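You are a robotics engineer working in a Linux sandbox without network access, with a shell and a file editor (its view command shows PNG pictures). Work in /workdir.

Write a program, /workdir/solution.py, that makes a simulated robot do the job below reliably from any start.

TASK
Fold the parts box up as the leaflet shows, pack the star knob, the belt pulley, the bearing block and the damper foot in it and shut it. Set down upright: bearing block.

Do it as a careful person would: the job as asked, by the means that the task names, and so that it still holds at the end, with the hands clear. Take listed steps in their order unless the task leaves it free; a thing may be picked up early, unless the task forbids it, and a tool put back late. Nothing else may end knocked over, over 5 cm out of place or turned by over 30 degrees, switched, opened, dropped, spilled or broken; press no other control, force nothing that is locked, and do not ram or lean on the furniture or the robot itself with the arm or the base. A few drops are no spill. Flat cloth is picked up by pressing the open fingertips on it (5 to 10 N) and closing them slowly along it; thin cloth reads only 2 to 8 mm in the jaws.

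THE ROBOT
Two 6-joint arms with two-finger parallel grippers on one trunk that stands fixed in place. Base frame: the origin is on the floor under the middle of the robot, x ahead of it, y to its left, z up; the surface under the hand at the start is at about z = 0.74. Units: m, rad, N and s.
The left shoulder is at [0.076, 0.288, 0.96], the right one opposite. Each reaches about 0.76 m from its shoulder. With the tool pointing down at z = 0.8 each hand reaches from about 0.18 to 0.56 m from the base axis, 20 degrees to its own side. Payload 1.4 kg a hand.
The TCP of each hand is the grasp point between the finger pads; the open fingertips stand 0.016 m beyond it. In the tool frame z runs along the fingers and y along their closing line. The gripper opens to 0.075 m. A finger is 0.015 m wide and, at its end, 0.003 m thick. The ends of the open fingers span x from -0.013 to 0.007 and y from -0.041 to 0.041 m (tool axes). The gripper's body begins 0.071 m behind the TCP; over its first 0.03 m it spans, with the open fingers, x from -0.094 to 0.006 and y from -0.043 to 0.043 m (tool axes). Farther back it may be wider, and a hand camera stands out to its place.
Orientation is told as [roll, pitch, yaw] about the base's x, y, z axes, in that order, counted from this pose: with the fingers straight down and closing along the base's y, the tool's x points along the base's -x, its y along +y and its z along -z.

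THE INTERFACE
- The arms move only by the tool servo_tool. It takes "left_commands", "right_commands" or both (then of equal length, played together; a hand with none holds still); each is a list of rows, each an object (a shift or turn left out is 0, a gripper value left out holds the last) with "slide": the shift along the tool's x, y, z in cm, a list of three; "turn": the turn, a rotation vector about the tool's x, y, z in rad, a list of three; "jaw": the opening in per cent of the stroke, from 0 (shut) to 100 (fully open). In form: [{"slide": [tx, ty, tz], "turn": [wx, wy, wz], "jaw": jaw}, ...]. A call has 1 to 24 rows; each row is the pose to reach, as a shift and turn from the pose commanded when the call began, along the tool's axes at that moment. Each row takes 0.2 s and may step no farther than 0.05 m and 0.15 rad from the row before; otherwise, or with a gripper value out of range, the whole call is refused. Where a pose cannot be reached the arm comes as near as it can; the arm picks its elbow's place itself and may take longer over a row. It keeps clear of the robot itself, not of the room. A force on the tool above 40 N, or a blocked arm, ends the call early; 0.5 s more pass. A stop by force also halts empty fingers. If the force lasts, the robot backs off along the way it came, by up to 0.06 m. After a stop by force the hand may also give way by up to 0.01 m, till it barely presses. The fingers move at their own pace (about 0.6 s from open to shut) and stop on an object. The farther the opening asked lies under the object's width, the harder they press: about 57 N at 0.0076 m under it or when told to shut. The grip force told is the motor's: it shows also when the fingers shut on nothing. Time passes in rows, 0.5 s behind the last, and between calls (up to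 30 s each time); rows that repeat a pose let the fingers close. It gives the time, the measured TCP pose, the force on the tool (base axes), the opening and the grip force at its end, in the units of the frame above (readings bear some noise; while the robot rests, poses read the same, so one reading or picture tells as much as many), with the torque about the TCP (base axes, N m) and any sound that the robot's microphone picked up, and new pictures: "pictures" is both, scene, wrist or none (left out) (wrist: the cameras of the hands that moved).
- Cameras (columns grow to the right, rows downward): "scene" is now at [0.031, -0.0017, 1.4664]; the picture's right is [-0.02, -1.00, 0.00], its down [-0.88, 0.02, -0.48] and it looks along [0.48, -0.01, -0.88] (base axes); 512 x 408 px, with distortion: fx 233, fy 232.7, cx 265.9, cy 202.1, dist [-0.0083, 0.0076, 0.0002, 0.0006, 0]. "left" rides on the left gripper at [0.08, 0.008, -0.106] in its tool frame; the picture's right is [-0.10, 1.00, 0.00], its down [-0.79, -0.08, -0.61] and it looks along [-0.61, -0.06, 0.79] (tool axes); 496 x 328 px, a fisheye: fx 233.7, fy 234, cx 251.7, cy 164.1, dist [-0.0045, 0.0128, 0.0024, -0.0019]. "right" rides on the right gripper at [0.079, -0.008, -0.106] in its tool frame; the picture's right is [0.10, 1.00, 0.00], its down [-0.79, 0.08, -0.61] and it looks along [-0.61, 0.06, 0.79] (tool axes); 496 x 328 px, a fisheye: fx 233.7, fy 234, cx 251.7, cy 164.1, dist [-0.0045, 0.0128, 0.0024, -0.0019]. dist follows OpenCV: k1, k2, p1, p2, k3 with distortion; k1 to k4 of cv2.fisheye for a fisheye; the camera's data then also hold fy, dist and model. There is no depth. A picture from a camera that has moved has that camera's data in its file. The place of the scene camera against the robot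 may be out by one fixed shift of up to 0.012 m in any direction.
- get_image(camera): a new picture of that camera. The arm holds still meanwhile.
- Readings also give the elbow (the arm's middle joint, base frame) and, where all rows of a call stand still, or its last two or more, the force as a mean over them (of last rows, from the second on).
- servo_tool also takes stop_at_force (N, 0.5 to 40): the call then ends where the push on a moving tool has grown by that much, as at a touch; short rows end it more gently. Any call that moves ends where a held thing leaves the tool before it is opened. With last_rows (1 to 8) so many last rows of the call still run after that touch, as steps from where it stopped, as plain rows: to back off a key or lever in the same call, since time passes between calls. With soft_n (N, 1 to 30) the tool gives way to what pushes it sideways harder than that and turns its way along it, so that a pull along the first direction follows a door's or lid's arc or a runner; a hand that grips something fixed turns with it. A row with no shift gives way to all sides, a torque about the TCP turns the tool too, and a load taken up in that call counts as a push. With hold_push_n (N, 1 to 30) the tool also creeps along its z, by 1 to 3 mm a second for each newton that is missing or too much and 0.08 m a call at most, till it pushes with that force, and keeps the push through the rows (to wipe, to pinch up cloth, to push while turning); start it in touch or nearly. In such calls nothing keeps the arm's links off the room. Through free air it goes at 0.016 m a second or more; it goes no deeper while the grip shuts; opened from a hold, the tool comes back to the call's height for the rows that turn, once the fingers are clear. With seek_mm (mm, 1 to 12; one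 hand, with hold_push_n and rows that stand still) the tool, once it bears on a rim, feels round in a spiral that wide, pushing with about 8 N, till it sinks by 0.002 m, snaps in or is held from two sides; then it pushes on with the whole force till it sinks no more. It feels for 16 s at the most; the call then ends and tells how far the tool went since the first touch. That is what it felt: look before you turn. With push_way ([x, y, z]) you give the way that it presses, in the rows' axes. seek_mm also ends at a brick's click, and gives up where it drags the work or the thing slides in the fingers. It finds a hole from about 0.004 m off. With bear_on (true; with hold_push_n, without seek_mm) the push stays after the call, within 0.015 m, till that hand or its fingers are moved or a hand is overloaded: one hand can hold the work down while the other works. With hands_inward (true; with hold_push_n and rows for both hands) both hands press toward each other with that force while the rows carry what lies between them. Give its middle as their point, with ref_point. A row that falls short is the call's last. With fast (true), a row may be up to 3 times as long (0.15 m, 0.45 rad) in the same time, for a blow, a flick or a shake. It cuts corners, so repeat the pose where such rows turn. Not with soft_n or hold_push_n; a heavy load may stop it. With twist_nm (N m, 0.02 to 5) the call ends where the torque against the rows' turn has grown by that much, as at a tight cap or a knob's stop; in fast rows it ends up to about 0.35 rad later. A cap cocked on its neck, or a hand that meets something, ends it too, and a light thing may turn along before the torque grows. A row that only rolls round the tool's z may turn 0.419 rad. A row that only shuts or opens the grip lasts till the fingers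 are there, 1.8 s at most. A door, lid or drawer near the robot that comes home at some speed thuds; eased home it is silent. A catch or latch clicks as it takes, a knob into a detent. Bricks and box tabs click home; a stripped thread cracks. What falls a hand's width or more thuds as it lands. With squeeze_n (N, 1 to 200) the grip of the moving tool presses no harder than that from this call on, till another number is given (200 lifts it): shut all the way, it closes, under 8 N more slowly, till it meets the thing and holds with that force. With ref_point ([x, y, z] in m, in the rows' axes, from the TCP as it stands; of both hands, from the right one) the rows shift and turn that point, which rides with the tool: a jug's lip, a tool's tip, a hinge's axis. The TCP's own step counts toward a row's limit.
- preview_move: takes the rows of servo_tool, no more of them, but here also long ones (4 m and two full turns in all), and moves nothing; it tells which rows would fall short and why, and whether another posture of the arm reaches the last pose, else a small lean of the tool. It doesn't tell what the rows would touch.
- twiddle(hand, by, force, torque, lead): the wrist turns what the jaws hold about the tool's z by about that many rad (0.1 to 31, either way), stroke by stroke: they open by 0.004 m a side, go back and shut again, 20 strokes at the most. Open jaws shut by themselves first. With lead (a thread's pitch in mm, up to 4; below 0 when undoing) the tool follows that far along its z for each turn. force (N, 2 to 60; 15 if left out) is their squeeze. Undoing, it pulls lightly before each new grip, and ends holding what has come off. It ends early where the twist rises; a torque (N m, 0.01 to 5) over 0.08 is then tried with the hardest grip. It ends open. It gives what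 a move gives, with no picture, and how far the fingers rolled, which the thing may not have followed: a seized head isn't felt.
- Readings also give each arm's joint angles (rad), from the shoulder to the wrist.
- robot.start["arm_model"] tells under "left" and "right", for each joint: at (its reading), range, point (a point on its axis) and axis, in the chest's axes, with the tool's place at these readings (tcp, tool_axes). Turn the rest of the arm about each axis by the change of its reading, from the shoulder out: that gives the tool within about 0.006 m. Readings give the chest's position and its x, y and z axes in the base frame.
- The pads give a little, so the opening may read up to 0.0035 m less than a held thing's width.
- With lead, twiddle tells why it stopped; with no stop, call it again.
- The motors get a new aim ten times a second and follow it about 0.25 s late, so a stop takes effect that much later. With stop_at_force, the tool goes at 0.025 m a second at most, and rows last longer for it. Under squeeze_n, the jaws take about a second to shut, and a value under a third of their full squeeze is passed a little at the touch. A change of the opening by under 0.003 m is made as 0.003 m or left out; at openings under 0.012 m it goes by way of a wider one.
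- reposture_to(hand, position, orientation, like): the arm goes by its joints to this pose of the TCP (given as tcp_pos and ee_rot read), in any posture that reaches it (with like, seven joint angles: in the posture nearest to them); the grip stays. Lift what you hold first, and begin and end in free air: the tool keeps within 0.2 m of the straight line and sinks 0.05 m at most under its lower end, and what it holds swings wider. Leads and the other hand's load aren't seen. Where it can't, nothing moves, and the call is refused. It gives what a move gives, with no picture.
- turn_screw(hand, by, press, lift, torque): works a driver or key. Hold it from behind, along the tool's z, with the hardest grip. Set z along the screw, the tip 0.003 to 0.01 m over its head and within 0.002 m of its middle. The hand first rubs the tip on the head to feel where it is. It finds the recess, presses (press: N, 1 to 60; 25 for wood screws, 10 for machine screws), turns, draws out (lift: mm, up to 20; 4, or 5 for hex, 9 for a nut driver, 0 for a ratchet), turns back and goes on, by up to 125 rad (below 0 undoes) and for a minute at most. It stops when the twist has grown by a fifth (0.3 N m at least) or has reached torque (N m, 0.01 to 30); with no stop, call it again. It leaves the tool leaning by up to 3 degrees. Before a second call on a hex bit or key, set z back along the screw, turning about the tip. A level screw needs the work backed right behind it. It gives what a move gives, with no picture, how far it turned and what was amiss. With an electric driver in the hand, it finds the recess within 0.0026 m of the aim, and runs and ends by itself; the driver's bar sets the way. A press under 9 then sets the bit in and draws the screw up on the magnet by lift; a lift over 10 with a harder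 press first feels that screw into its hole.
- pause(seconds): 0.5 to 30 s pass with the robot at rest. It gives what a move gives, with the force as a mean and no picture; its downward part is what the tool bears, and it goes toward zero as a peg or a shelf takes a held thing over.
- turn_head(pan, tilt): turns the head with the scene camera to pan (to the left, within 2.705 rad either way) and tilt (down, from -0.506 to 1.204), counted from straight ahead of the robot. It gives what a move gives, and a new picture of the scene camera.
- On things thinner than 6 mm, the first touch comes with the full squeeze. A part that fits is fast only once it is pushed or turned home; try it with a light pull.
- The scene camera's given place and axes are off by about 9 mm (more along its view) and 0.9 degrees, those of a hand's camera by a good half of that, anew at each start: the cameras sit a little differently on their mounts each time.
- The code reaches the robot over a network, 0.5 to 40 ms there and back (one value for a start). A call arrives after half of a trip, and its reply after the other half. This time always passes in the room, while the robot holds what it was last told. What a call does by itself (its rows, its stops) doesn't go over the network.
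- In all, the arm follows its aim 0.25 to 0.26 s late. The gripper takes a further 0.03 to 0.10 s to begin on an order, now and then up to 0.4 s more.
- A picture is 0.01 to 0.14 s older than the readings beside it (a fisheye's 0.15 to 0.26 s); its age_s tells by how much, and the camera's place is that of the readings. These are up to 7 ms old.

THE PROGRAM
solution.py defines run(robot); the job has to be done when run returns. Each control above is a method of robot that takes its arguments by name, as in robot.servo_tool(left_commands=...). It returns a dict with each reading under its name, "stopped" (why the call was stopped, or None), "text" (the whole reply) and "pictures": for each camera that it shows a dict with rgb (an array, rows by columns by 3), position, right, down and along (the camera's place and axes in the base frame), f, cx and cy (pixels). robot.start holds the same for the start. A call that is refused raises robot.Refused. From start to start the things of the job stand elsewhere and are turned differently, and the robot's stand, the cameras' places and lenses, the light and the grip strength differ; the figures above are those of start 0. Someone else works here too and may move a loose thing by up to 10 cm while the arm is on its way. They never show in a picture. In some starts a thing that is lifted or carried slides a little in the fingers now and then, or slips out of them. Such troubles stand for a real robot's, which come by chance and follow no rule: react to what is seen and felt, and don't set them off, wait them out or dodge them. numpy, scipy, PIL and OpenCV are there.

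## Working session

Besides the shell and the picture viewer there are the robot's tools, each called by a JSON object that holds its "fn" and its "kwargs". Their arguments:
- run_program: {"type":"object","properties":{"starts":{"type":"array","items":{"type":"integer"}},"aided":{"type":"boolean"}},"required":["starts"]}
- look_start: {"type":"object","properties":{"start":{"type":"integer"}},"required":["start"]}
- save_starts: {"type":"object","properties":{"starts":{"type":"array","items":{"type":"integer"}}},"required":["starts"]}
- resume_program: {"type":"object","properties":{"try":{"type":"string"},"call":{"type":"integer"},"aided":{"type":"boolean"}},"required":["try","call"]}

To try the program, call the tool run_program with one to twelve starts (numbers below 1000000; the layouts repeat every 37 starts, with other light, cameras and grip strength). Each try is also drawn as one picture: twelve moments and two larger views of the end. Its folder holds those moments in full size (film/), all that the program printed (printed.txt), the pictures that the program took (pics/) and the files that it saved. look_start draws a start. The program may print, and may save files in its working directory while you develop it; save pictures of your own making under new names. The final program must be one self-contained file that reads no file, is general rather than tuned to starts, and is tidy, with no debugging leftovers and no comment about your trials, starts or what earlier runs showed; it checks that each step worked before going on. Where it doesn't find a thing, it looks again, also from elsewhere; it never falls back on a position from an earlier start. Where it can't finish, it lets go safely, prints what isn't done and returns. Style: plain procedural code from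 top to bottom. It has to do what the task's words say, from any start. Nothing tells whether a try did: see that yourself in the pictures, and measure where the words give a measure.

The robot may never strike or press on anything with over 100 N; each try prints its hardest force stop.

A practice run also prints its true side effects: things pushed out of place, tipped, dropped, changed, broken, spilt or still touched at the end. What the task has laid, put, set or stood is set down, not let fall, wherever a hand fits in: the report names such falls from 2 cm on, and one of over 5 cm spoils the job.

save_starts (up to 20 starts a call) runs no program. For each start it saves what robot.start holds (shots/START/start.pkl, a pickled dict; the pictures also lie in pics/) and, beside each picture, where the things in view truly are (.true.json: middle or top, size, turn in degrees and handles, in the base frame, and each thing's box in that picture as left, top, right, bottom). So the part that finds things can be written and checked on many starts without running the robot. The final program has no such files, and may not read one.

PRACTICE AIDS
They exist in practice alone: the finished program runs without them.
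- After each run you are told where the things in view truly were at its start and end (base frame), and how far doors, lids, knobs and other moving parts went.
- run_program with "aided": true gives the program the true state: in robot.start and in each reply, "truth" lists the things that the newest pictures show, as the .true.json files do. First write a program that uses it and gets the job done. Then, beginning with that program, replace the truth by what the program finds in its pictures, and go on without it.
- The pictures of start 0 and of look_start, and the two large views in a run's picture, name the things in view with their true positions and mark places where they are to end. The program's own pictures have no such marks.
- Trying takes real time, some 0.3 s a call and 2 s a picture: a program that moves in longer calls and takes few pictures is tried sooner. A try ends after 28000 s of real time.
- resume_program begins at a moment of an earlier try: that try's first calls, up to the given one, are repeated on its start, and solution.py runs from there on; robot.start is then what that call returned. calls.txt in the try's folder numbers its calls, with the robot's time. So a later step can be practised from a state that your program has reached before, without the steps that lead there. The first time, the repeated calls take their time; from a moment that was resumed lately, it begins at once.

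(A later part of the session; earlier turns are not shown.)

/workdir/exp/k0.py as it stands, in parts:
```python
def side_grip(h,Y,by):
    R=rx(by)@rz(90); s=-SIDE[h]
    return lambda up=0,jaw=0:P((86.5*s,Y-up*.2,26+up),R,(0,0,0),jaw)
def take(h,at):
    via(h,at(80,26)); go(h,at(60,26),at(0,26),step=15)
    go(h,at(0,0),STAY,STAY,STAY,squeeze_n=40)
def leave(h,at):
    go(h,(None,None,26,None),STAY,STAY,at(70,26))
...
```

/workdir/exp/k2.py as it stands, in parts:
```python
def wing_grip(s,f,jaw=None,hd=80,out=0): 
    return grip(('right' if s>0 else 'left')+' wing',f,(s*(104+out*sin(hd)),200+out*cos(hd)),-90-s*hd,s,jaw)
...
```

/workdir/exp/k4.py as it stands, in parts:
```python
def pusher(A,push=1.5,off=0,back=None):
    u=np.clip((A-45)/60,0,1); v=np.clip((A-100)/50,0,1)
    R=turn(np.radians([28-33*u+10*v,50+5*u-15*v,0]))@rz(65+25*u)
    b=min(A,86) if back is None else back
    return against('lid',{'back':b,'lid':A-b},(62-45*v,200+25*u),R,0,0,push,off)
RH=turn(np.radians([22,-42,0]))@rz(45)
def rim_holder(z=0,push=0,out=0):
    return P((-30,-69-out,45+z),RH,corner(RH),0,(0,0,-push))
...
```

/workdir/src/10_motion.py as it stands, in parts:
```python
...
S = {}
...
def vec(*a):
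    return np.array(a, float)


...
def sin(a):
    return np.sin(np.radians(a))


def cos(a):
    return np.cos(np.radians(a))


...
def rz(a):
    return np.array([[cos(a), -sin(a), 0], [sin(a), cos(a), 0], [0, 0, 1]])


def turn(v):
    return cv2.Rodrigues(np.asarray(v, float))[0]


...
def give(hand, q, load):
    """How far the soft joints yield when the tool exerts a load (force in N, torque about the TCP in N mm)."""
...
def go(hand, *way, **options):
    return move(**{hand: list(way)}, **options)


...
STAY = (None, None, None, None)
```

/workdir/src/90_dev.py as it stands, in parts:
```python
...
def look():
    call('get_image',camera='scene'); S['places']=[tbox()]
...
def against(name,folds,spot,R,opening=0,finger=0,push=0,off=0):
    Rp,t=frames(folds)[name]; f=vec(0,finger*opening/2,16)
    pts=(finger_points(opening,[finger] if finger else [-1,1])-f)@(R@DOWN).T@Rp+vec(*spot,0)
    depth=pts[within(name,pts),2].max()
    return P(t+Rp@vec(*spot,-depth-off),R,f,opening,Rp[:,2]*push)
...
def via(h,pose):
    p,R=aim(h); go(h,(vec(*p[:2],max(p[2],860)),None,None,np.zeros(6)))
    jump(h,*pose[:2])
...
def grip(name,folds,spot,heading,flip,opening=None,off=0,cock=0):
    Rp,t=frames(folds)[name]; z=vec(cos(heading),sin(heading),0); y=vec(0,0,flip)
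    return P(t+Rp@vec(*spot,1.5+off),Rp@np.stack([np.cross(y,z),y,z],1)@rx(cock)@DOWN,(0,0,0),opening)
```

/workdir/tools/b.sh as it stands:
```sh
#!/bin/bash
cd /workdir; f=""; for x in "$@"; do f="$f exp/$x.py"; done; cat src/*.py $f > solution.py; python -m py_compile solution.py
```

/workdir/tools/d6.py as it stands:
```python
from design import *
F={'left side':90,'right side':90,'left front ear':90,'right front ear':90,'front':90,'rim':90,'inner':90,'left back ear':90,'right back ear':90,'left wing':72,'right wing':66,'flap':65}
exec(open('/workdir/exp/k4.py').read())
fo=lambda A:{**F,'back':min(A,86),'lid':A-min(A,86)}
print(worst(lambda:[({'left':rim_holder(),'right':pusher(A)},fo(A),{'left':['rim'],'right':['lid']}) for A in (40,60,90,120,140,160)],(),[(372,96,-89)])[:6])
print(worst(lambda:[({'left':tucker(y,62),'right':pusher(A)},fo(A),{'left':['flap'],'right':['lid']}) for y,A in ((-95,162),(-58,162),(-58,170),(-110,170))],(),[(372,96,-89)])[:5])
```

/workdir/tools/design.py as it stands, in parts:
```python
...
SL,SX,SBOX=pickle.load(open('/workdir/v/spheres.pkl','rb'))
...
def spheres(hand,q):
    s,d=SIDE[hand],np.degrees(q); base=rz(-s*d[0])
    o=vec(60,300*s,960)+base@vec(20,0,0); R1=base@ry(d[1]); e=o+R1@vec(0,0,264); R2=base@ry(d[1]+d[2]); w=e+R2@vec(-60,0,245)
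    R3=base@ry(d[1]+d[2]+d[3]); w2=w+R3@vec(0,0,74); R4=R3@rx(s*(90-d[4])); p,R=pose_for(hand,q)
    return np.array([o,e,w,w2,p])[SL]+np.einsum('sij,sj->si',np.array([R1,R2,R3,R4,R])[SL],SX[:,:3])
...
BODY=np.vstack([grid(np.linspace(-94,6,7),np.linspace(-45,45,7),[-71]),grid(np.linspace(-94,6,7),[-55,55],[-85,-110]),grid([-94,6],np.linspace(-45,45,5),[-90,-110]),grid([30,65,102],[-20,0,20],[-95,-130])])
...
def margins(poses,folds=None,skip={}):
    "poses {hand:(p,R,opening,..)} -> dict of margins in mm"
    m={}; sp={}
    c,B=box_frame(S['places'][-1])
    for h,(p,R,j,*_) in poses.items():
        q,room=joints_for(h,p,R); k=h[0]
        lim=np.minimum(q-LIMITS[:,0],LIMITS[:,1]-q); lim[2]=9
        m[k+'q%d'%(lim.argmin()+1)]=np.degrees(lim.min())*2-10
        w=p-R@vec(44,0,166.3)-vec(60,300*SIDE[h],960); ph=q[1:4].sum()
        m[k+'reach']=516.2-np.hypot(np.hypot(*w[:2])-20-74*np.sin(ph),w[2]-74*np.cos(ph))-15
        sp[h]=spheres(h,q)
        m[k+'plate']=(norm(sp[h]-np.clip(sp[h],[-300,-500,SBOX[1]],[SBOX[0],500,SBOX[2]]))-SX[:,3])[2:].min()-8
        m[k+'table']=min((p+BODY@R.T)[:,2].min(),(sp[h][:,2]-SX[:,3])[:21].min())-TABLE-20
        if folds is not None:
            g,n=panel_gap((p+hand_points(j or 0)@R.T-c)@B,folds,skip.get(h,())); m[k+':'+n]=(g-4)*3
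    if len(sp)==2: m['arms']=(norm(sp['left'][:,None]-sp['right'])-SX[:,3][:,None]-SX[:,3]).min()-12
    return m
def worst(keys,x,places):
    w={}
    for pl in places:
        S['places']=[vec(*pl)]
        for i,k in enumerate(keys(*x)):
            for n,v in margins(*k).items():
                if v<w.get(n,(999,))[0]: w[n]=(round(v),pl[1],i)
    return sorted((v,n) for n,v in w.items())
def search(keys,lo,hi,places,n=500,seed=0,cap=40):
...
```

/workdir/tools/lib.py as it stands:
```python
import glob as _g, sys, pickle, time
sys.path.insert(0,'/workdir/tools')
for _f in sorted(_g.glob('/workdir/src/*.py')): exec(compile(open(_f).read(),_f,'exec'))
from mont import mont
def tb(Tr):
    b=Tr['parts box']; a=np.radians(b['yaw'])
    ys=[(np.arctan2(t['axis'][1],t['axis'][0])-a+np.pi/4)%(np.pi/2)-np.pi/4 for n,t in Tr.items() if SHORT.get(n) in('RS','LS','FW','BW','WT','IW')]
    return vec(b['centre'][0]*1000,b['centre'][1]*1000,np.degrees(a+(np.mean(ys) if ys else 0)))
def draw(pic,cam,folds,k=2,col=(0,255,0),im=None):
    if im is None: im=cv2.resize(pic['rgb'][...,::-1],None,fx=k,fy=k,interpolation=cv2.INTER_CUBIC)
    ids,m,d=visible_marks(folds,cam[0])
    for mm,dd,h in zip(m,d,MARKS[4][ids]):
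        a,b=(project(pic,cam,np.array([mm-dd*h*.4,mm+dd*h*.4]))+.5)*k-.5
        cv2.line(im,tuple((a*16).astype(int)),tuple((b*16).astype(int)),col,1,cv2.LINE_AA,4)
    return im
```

{"fn": "resume_program", "kwargs": {"try": "048_start32", "call": 179, "aided": true}}

```text
start 32: the program crashed; ended at 369 s after 6 calls; force stops 0; side effects: order box roll is still touched; picture: runs/051_start32/film.png
truly, at the start (base frame, m): parts box middle [0.428, 0.115, 0.741], turned -88.0 degrees; star knob middle [0.292, -0.097, 0.756], turned -109.0 degrees; parts box inside top [0.43, 0.115, 0.743], turned -88.0 degrees; belt pulley middle [0.269, -0.165, 0.755], turned -109.0 degrees; bearing block middle [0.385, -0.129, 0.758], turned -19.0 degrees; damper foot middle [0.362, -0.197, 0.756], turned -109.0 degrees; order tray middle [0.328, -0.147, 0.747], turned -109.0 degrees; parts box wall top middle [0.31, 0.111, 0.741], turned to -0.0 degrees (shut 90.0, open 0.0); parts box front wall middle [0.335, 0.112, 0.741], turned to -0.0 degrees (shut 90.0, open 0.0); parts box inner wall middle [0.285, 0.111, 0.741], turned to 0.0 degrees (shut 90.0, open 0.0); parts box right front ear middle [0.336, 0.004, 0.741], turned to -0.0 degrees (shut 90.0, open 0.0); parts box left front ear middle [0.33, 0.22, 0.741], turned to -0.0 degrees (shut 90.0, open 0.0); parts box right side middle [0.431, 0.007, 0.741], turned to 0.0 degrees (shut 90.0, open 0.0); parts box left side middle [0.425, 0.223, 0.741], turned to 0.0 degrees (shut 90.0, open 0.0); parts box back wall middle [0.521, 0.117, 0.741], turned to -0.0 degrees (shut 90.0, open 0.0); parts box right back ear middle [0.523, 0.009, 0.741], turned to 0.0 degrees (shut 90.0, open 0.0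)
truly, at the end (base frame, m): parts box middle [0.371, 0.097, 0.741], turned -88.0 degrees; star knob middle [0.292, -0.097, 0.756], turned -109.0 degrees; parts box inside top [0.372, 0.097, 0.743], turned -88.0 degrees; belt pulley middle [0.269, -0.165, 0.755], turned -109.0 degrees; bearing block middle [0.385, -0.129, 0.758], turned -19.0 degrees; damper foot middle [0.362, -0.197, 0.756], turned -109.0 degrees; parts box wall top middle [0.303, 0.094, 0.785], turned to 89.1 degrees (shut 90.0, open 0.0); parts box front wall middle [0.299, 0.094, 0.763], turned to 90.6 degrees (shut 90.0, open 0.0); parts box left side middle [0.367, 0.182, 0.763], turned to 91.8 degrees (shut 90.0, open 0.0); parts box left back ear middle [0.437, 0.161, 0.762], turned to 87.7 degrees (shut 90.0, open 0.0); parts box right side middle [0.374, 0.01, 0.763], turned to 89.9 degrees (shut 90.0, open 0.0); parts box back wall middle [0.459, 0.1, 0.755], turned to 39.6 degrees (shut 90.0, open 0.0); parts box right back ear middle [0.443, 0.038, 0.763], turned to 85.5 degrees (shut 90.0, open 0.0); parts box left lid wing middle [0.515, 0.19, 0.825], turned to 72.4 degrees (shut 90.0, open 0.0); blue t-shirt middle [0.388, -0.399, 0.777], its own corners (two of the hem, then the upper outer ends) [[0.364, -0.428, 0.745], [0.375, -0.369, 0.745], [0.358, -0.31, 0.745], [0.434, -0.445, 0.745]], the middle of its top edge [0.402, -0.372, 0.804], 19% lying open; parts box lid middle [0.526, 0.103, 0.812], turned to 0.4 degrees (shut 90.0, open 0.0)
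truly, parts that move: parts box wall top turns from 90 (shut) to 0 (open) degrees: -0 at the start, -0 to 89.1 on the way, 89.1 at the end; parts box front wall turns from 90 (shut) to 0 (open) degrees: -0 at the start, -0 to 90.6 on the way, 90.6 at the end; parts box inner wall turns from 90 (shut) to 0 (open) degrees: 0 at the start, 0 to 0 on the way, 0 at the end; parts box right front ear turns from 90 (shut) to 0 (open) degrees: -0 at the start, -0 to -0 on the way, -0 at the end; parts box left front ear turns from 90 (shut) to 0 (open) degrees: -0 at the start, -0 to -0 on the way, -0 at the end; parts box right side turns from 90 (shut) to 0 (open) degrees: 0 at the start, 0 to 89.9 on the way, 89.9 at the end; parts box left side turns from 90 (shut) to 0 (open) degrees: 0 at the start, 0 to 91.8 on the way, 91.8 at the end; parts box back wall turns from 90 (shut) to 0 (open) degrees: -0 at the start, -0 to 39.7 on the way, 39.6 at the end
HALT [371 97 -88] RS90 LS92 RBE86 LBE88 FW91 WT89 BW40 LW72 SHORT:
left hand row 10 (row 10: the arm would meet the robot's body; short by 0.01 m and 0.03 
Traceback (most recent call last):
  File "solution.py", line 696, in run
    via('left',rim_holder(60)); go('left',rim_holder(10),rim_holder(),rim_holder(0,26),step=10); log('hold','left')
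                                ~~^^^^^^^^^^^^^^^^^^^^^^^^^^^^^^^^^^^^^^^^^^^^^^^^^^^^^^^^^^^^^
  File "solution.py", line 216, in go
    return move(**{hand: list(way)}, **options)
  File "solution.py", line 653, in move
    log('HALT'); raise Trouble('halt')
                 ^^^^^^^^^^^^^^^^^^^^^
<run_path>.Trouble: halt
```

```bash
cd /workdir; python - <<'E'
s=open('tools/design.py').read()
s=s.replace("for h,(p,R,j,*_) in poses.items():","for h,(p,R,j,*rest) in poses.items():")
s=s.replace("        sp[h]=spheres(h,q)\n","        sp[h]=spheres(h,q+give(h,q,rest[0]) if rest and rest[0] is not None else q)\n")
s=s.replace("min((p+BODY@R.T)[:,2].min(),(sp[h][:,2]-SX[:,3])[:21].min())","min((p+BODY@R.T)[:,2].min(),(spheres(h,q)[:,2]-SX[:,3])[:21].min())")
open('tools/design.py','w').write(s)
E
sed -i 's/\[22,-42,0\]/[10,-40,0]/; s/rim_holder(0,26)/rim_holder(0,22)/' exp/k4.py; tools/b.sh k0 k4; cd tools; sed -i "s/rim_holder(),/rim_holder(0,22),/" d6.py; python d6.py
```

```text
[((-16, 96, 5), 'l:flap'), ((-15, 96, 0), 'r:right wing'), ((-11, 96, 3), 'l:left wing'), ((-4, 96, 2), 'l:inner'), ((21, 96, 5), 'arms'), ((27, 96, 4), 'r:flap')]
[((-15, 96, 1), 'l:lid'), ((-8, 96, 1), 'arms'), ((-3, 96, 3), 'lplate'), ((32, 96, 0), 'r:flap'), ((61, 96, 0), 'ltable')]
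```

```bash
cd /workdir; python - <<'E'
s=open('exp/k4.py').read()
s=s.replace("[10,-40,0]","[34,-25,0]").replace("200+25*u","175+50*u").replace("28-33*u","33-38*u")
s=s.replace("    via('left',rim_holder(60))","""    at=side_grip('left',-20,10); take('left',at); S['places']=[vec(420,90,-90)]; go('left',at(),STAY,step=15); leave('left',at); look()
    go('left',(None,None,0,None)); via('left',rim_holder(60))""")
open('exp/k4.py','w').write(s)
E
tools/b.sh k0 k4; cd tools; sed -i "s/(372,96,-89)/(420,90,-90)/" d6.py; python d6.py
```

```text
[((-16, 90, 5), 'l:flap'), ((-13, 90, 0), 'r:right wing'), ((-2, 90, 0), 'l:front'), ((20, 90, 0), 'rtable'), ((21, 90, 5), 'lplate'), ((27, 90, 4), 'r:flap')]
[((-11, 90, 2), 'l:lid'), ((-6, 90, 1), 'arms'), ((9, 90, 3), 'lplate'), ((32, 90, 0), 'r:flap'), ((54, 90, 0), 'ltable')]
```

{"fn": "resume_program", "kwargs": {"try": "048_start32", "call": 179, "aided": true}}

```text
start 32: the program ran to its end; ended at 396 s after 24 calls; force stops 0; side effects: order box lid is still touched; order box flap is still touched; picture: runs/052_start32/film.png
truly, at the start (base frame, m): parts box middle [0.428, 0.115, 0.741], turned -88.0 degrees; star knob middle [0.292, -0.097, 0.756], turned -109.0 degrees; parts box inside top [0.43, 0.115, 0.743], turned -88.0 degrees; belt pulley middle [0.269, -0.165, 0.755], turned -109.0 degrees; bearing block middle [0.385, -0.129, 0.758], turned -19.0 degrees; damper foot middle [0.362, -0.197, 0.756], turned -109.0 degrees; order tray middle [0.328, -0.147, 0.747], turned -109.0 degrees; parts box wall top middle [0.31, 0.111, 0.741], turned to -0.0 degrees (shut 90.0, open 0.0); parts box front wall middle [0.335, 0.112, 0.741], turned to -0.0 degrees (shut 90.0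, open 0.0); parts box inner wall middle [0.285, 0.111, 0.741], turned to 0.0 degrees (shut 90.0, open 0.0); parts box right front ear middle [0.336, 0.004, 0.741], turned to -0.0 degrees (shut 90.0, open 0.0); parts box left front ear middle [0.33, 0.22, 0.741], turned to -0.0 degrees (shut 90.0, open 0.0); parts box right side middle [0.431, 0.007, 0.741], turned to 0.0 degrees (shut 90.0, open 0.0); parts box left side middle [0.425, 0.223, 0.741], turned to 0.0 degrees (shut 90.0, open 0.0); parts box back wall middle [0.521, 0.117, 0.741], turned to -0.0 degrees (shut 90.0, open 0.0); parts box right back ear middle [0.523, 0.009, 0.741], turned to 0.0 degrees (shut 90.0, open 0.0)
truly, at the end (base frame, m): parts box middle [0.406, 0.099, 0.741], turned -89.0 degrees; star knob middle [0.292, -0.097, 0.756], turned -109.0 degrees; belt pulley middle [0.269, -0.165, 0.755], turned -109.0 degrees; bearing block middle [0.385, -0.129, 0.758], turned -19.0 degrees; damper foot middle [0.362, -0.197, 0.756], turned -109.0 degrees; parts box lid middle [0.422, 0.099, 0.823], turned to 53.9 degrees (shut 90.0, open 0.0); parts box wall top middle [0.338, 0.098, 0.785], turned to 89.0 degrees (shut 90.0, open 0.0); parts box lid flap middle [0.353, 0.098, 0.852], turned to 64.6 degrees (shut 90.0, open 0.0); parts box front wall middle [0.334, 0.098, 0.763], turned to 89.3 degrees (shut 90.0, open 0.0); parts box right lid wing middle [0.416, 0.005, 0.816], turned to 39.8 degrees (shut 90.0, open 0.0); parts box right front ear middle [0.339, 0.038, 0.763], turned to 89.5 degrees (shut 90.0, open 0.0); parts box right side middle [0.408, 0.012, 0.763], turned to 89.0 degrees (shut 90.0, open 0.0); parts box left lid wing middle [0.413, 0.194, 0.816], turned to 39.8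 degrees (shut 90.0, open 0.0); parts box left side middle [0.405, 0.186, 0.763], turned to 88.9 degrees (shut 90.0, open 0.0); parts box back wall middle [0.477, 0.1, 0.763], turned to 91.1 degrees (shut 90.0, open 0.0); parts box right back ear middle [0.471, 0.037, 0.763], turned to 100.3 degrees (shut 90.0, open 0.0)
truly, parts that move: parts box wall top turns from 90 (shut) to 0 (open) degrees: -0 at the start, -0 to 89.1 on the way, 89 at the end; parts box front wall turns from 90 (shut) to 0 (open) degrees: -0 at the start, -0 to 90.6 on the way, 89.3 at the end; parts box inner wall turns from 90 (shut) to 0 (open) degrees: 0 at the start, 0 to 90 on the way, 90 at the end; parts box right front ear turns from 90 (shut) to 0 (open) degrees: -0 at the start, -0 to 90 on the way, 89.5 at the end; parts box left front ear turns from 90 (shut) to 0 (open) degrees: -0 at the start, -0 to -0 on the way, -0 at the end; parts box right side turns from 90 (shut) to 0 (open) degrees: 0 at the start, 0 to 89.9 on the way, 89 at the end; parts box left side turns from 90 (shut) to 0 (open) degrees: 0 at the start, 0 to 91.8 on the way, 88.9 at the end; parts box back wall turns from 90 (shut) to 0 (open) degrees: -0 at the start, -0 to 91.1 on the way, 91.1 at the end
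hold l e[-3.1 -5.1 -4.8] F[-2 -2 20] g0 [420 99 -88] RS90 LS92 RBE85 LBE88 FW91 WT89 BW39 LW72 
85 r e[ 1.2 -1.6 -3.6] F[-1  7 -2] g0 [421 99 -88] RS90 LS92 RBE89 FW91 WT89 IW90 BW82 LID6 FL64 RW66 
120 r e[ 1.2  0.4 -0.9] F[0 6 0] g0 [421 99 -88] RS90 LS92 RFE90 FW91 WT89 IW90 LID29 FL64 LW72 RW66 
145 r e[-5.2 15.6  8. ] F[0 6 5] g0 [421 99 -88] RS90 LS92 RFE90 RBE90 FW91 WT89 LID44 FL64 LW71 RW66 
154 r e[-7.9 23.6 15.9] F[ 4  6 10] g0 [421 99 -88] RS89 LS89 RFE90 FW91 WT89 BW91 LID45 FL64 LW62 RW61 
159 r e[-10.7  27.1  20.4] F[ 7  6 14] g0 [421 99 -88] RS89 LS89 RFE90 FW90 WT89 BW91 LID46 FL64 LW57 RW56 
off l e[ 0.8  0.3 -0.5] F[-1  1 -2] g0 [406 99 -89] RS89 LS89 RFE90 FW89 WT89 BW91 LID54 FL65 LW40 RW40
```

```bash
cd /workdir
cat > exp/k5.py <<'E'
def on_lid(f,spot,heading,flip,opening,behind):
    return grip('lid',f,spot,heading,flip,opening,opening/2-1.5-behind)
def left_slot(X,opening,behind,hd=70,Y=200):
    return on_lid({'back':90},(X,Y+(-50-X)*cos(hd)/sin(hd)),-90+hd,-1,opening,behind)
def flap_slot(Y,opening,behind,hd=25,X=28):
    return on_lid({'back':90},(X-(Y-230)*sin(hd)/cos(hd),Y),-90+hd,-1,opening,behind)
def flap_grip(f,jaw=None,out=0,X=-20,hd=25):
    return grip('flap',f,(X-out*sin(hd),275+out*cos(hd)),-90+hd,-1,jaw)
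def right_sweep(a,push=4,off=0,R=turn(np.radians([25,35,0]))@rz(78),spot=(110,205)):
    return against('right wing',{'back':90,'right wing':a},spot,R,0,0,push,off)
E
cat > tools/d6.py <<'E'
from design import *
F={'left side':90,'right side':90,'left front ear':90,'right front ear':90,'front':90,'rim':90,'inner':90,'left back ear':90,'right back ear':90,'back':90}
exec(open('/workdir/exp/k2.py').read()); exec(open('/workdir/exp/k5.py').read())
def show(tag,keys,x=()): print(tag,*[' | '+' '.join(f'{n}{v[0]}@{v[2]}' for v,n in worst(keys,x,[(370,y,-90)])[:3]) for y in (50,96,160,240)])
RG=lambda A=90:wing_grip(1,{'back':A},3,72)
for hd in (55,62,70):
  show(('lswing',hd),lambda:[({'right':RG(),'left':wing_grip(-1,{'back':90,'left wing':a},j,hd,o)},{**F,'left wing':a},{'right':['right wing'],'left':['left wing']}) for a,j,o in ((0,30,55),(0,3,8),(50,3,8),(100,3,8),(55,20,50))])
  show(('lslot',hd),lambda:[({'right':RG(),'left':left_slot(X,28,6,hd)},F,{'right':['right wing'],'left':['left wing']}) for X in (-140,-58)])
for hd in (10,25):
  show(('fswing',hd),lambda:[({'right':RG(A),'left':flap_grip({'back':A,'flap':a},j,o,hd=hd)},{**F,'back':A,'flap':a,'left wing':90},{'right':['right wing'],'left':['flap']}) for A,a,j,o in ((90,0,30,45),(90,0,3,0),(80,50,3,0),(70,100,3,0),(70,55,20,40))])
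  show(('fslot',hd),lambda:[({'right':RG(),'left':flap_slot(Y,28,6,hd)},{**F,'left wing':90},{'right':['right wing'],'left':['flap']}) for Y in (305,226)])
def keys(a,b,yaw,X,hd,r,Y):
    R=turn(np.radians([a,b,0]))@rz(yaw)
    return [({'left':flap_slot(228,6,0,hd,X),'right':right_sweep(t,4,0,R,(81.7+r,Y))},{**F,'flap':178,'right wing':t},{'right':['right wing'],'left':['flap','lid']}) for t in (-5,45,100,155)]
search(keys,(-10,0,0,15,0,24,195),(50,70,180,40,33,30,215),[(370,y,-90) for y in (50,150,240)],500,0)
E
cd tools; python d6.py
```

```text
('lswing', 55)  | r:lid10@0 l:lid20@3 rq532@0  | r:lid10@0 lq617@0 l:lid20@3  | lq6-12@0 r:lid10@0 l:lid20@3  | lq6-39@0 r:lid10@0 l:lid20@3
('lslot', 55)  | l:flap6@1 r:lid10@0 rq532@0  | l:flap6@1 r:lid10@0 lq419@0  | lq4-11@0 l:flap6@1 r:lid10@0  | lq4-45@0 lq6-8@1 l:flap6@1
('lswing', 62)  | r:lid10@0 l:lid23@3 lq628@0  | lq61@0 r:lid10@0 l:lid23@3  | lq6-30@0 r:lid10@0 l:lid23@3  | lq4-56@0 lq6-43@1 r:lid10@0
('lslot', 62)  | l:flap6@1 r:lid10@0 rq532@0  | l:flap6@1 lq67@0 r:lid10@0  | lq6-25@0 l:flap6@1 r:lid10@0  | lq4-56@0 lq6-24@1 l:flap6@1
('lswing', 70)  | lq66@0 r:lid10@0 lq526@1  | lq6-25@0 r:lid10@0 l:lid28@3  | lq6-55@0 r:lid10@0 l:lid28@3  | lq4-80@0 lq6-66@1 lreach6@0
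('lslot', 70)  | l:flap6@1 r:lid10@0 lq619@0  | lq6-16@0 l:flap6@1 r:lid10@0  | lq6-50@0 l:flap6@1 r:lid10@0  | lq6-74@0 l:flap6@1 r:lid10@0
('fswing', 10)  | lq4-16@0 lreach-2@0 r:lid10@0  | lq4-6@0 r:lid10@0 lreach16@0  | lq4-1@0 r:lid10@0 l:lid31@3  | lq4-1@0 r:lid10@0 l:lid31@3
('fslot', 10)  | lq4-19@0 lreach-10@0 arms-6@1  | arms-6@1 lq4-2@0 l:lid6@1  | arms-6@1 lq46@0 l:lid6@1  | arms-6@1 l:lid6@1 lq49@0
('fswing', 25)  | r:lid10@0 lq416@0 rq522@4  | r:lid10@0 lq411@3 rq527@4  | lq42@3 r:lid10@0 l:lid29@3  | lq4-2@0 r:lid10@0 l:lid29@3
('fslot', 25)  | l:lid6@1 r:lid10@0 arms11@1  | l:lid6@1 r:lid10@0 arms11@1  | l:lid6@1 r:lid10@0 arms11@1  | l:lid6@1 lq410@0 r:lid10@0
[ 50.  48.  74.  15.  33.  29. 206.] [((13, 50, 3), 'arms'), ((14, 240, 3), 'r:lid'), ((34, 240, 3), 'l:right wing'), ((47, 240, 3), 'lq4')]
```

```bash
cd /workdir; ls; ls exp src tools; wc -l src/*.py exp/*.py
```

```text
__pycache__
exp
pics
runs
shots
solution.py
src
start0
tools
v
exp:
e1.py
e2.py
e3.py
e4.py
e5.py
e6.py
f1.py
f2.py
g0.py
g1.py
g2.py
g3.py
g4.py
h1.py
h2.py
k0.py
k1.py
k2.py
k3.py
k4.py
k5.py

src:
10_motion.py
20_vision.py
30_calib.py
90_dev.py

tools:
al0.py
b.sh
cam.py
cl0.py
cl1.py
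d1.py
d2.py
d3.py
d4.py
d5.py
d6.py
design.py
kin.py
layouts.py
lib.py
mont.py
plot.py
show.py
t1.py
t2.py
t3.py
t4.py
t5.py
t6.py
truth.py
  226 src/10_motion.py
  246 src/20_vision.py
  103 src/30_calib.py
   88 src/90_dev.py
   23 exp/e1.py
   16 exp/e2.py
   22 exp/e3.py
   16 exp/e4.py
   14 exp/e5.py
   19 exp/e6.py
   20 exp/f1.py
   25 exp/f2.py
   38 exp/g0.py
   26 exp/g1.py
   31 exp/g2.py
   29 exp/g3.py
    9 exp/g4.py
   14 exp/h1.py
   31 exp/h2.py
   19 exp/k0.py
    8 exp/k1.py
   30 exp/k2.py
   25 exp/k3.py
   31 exp/k4.py
   10 exp/k5.py
 1119 total
```

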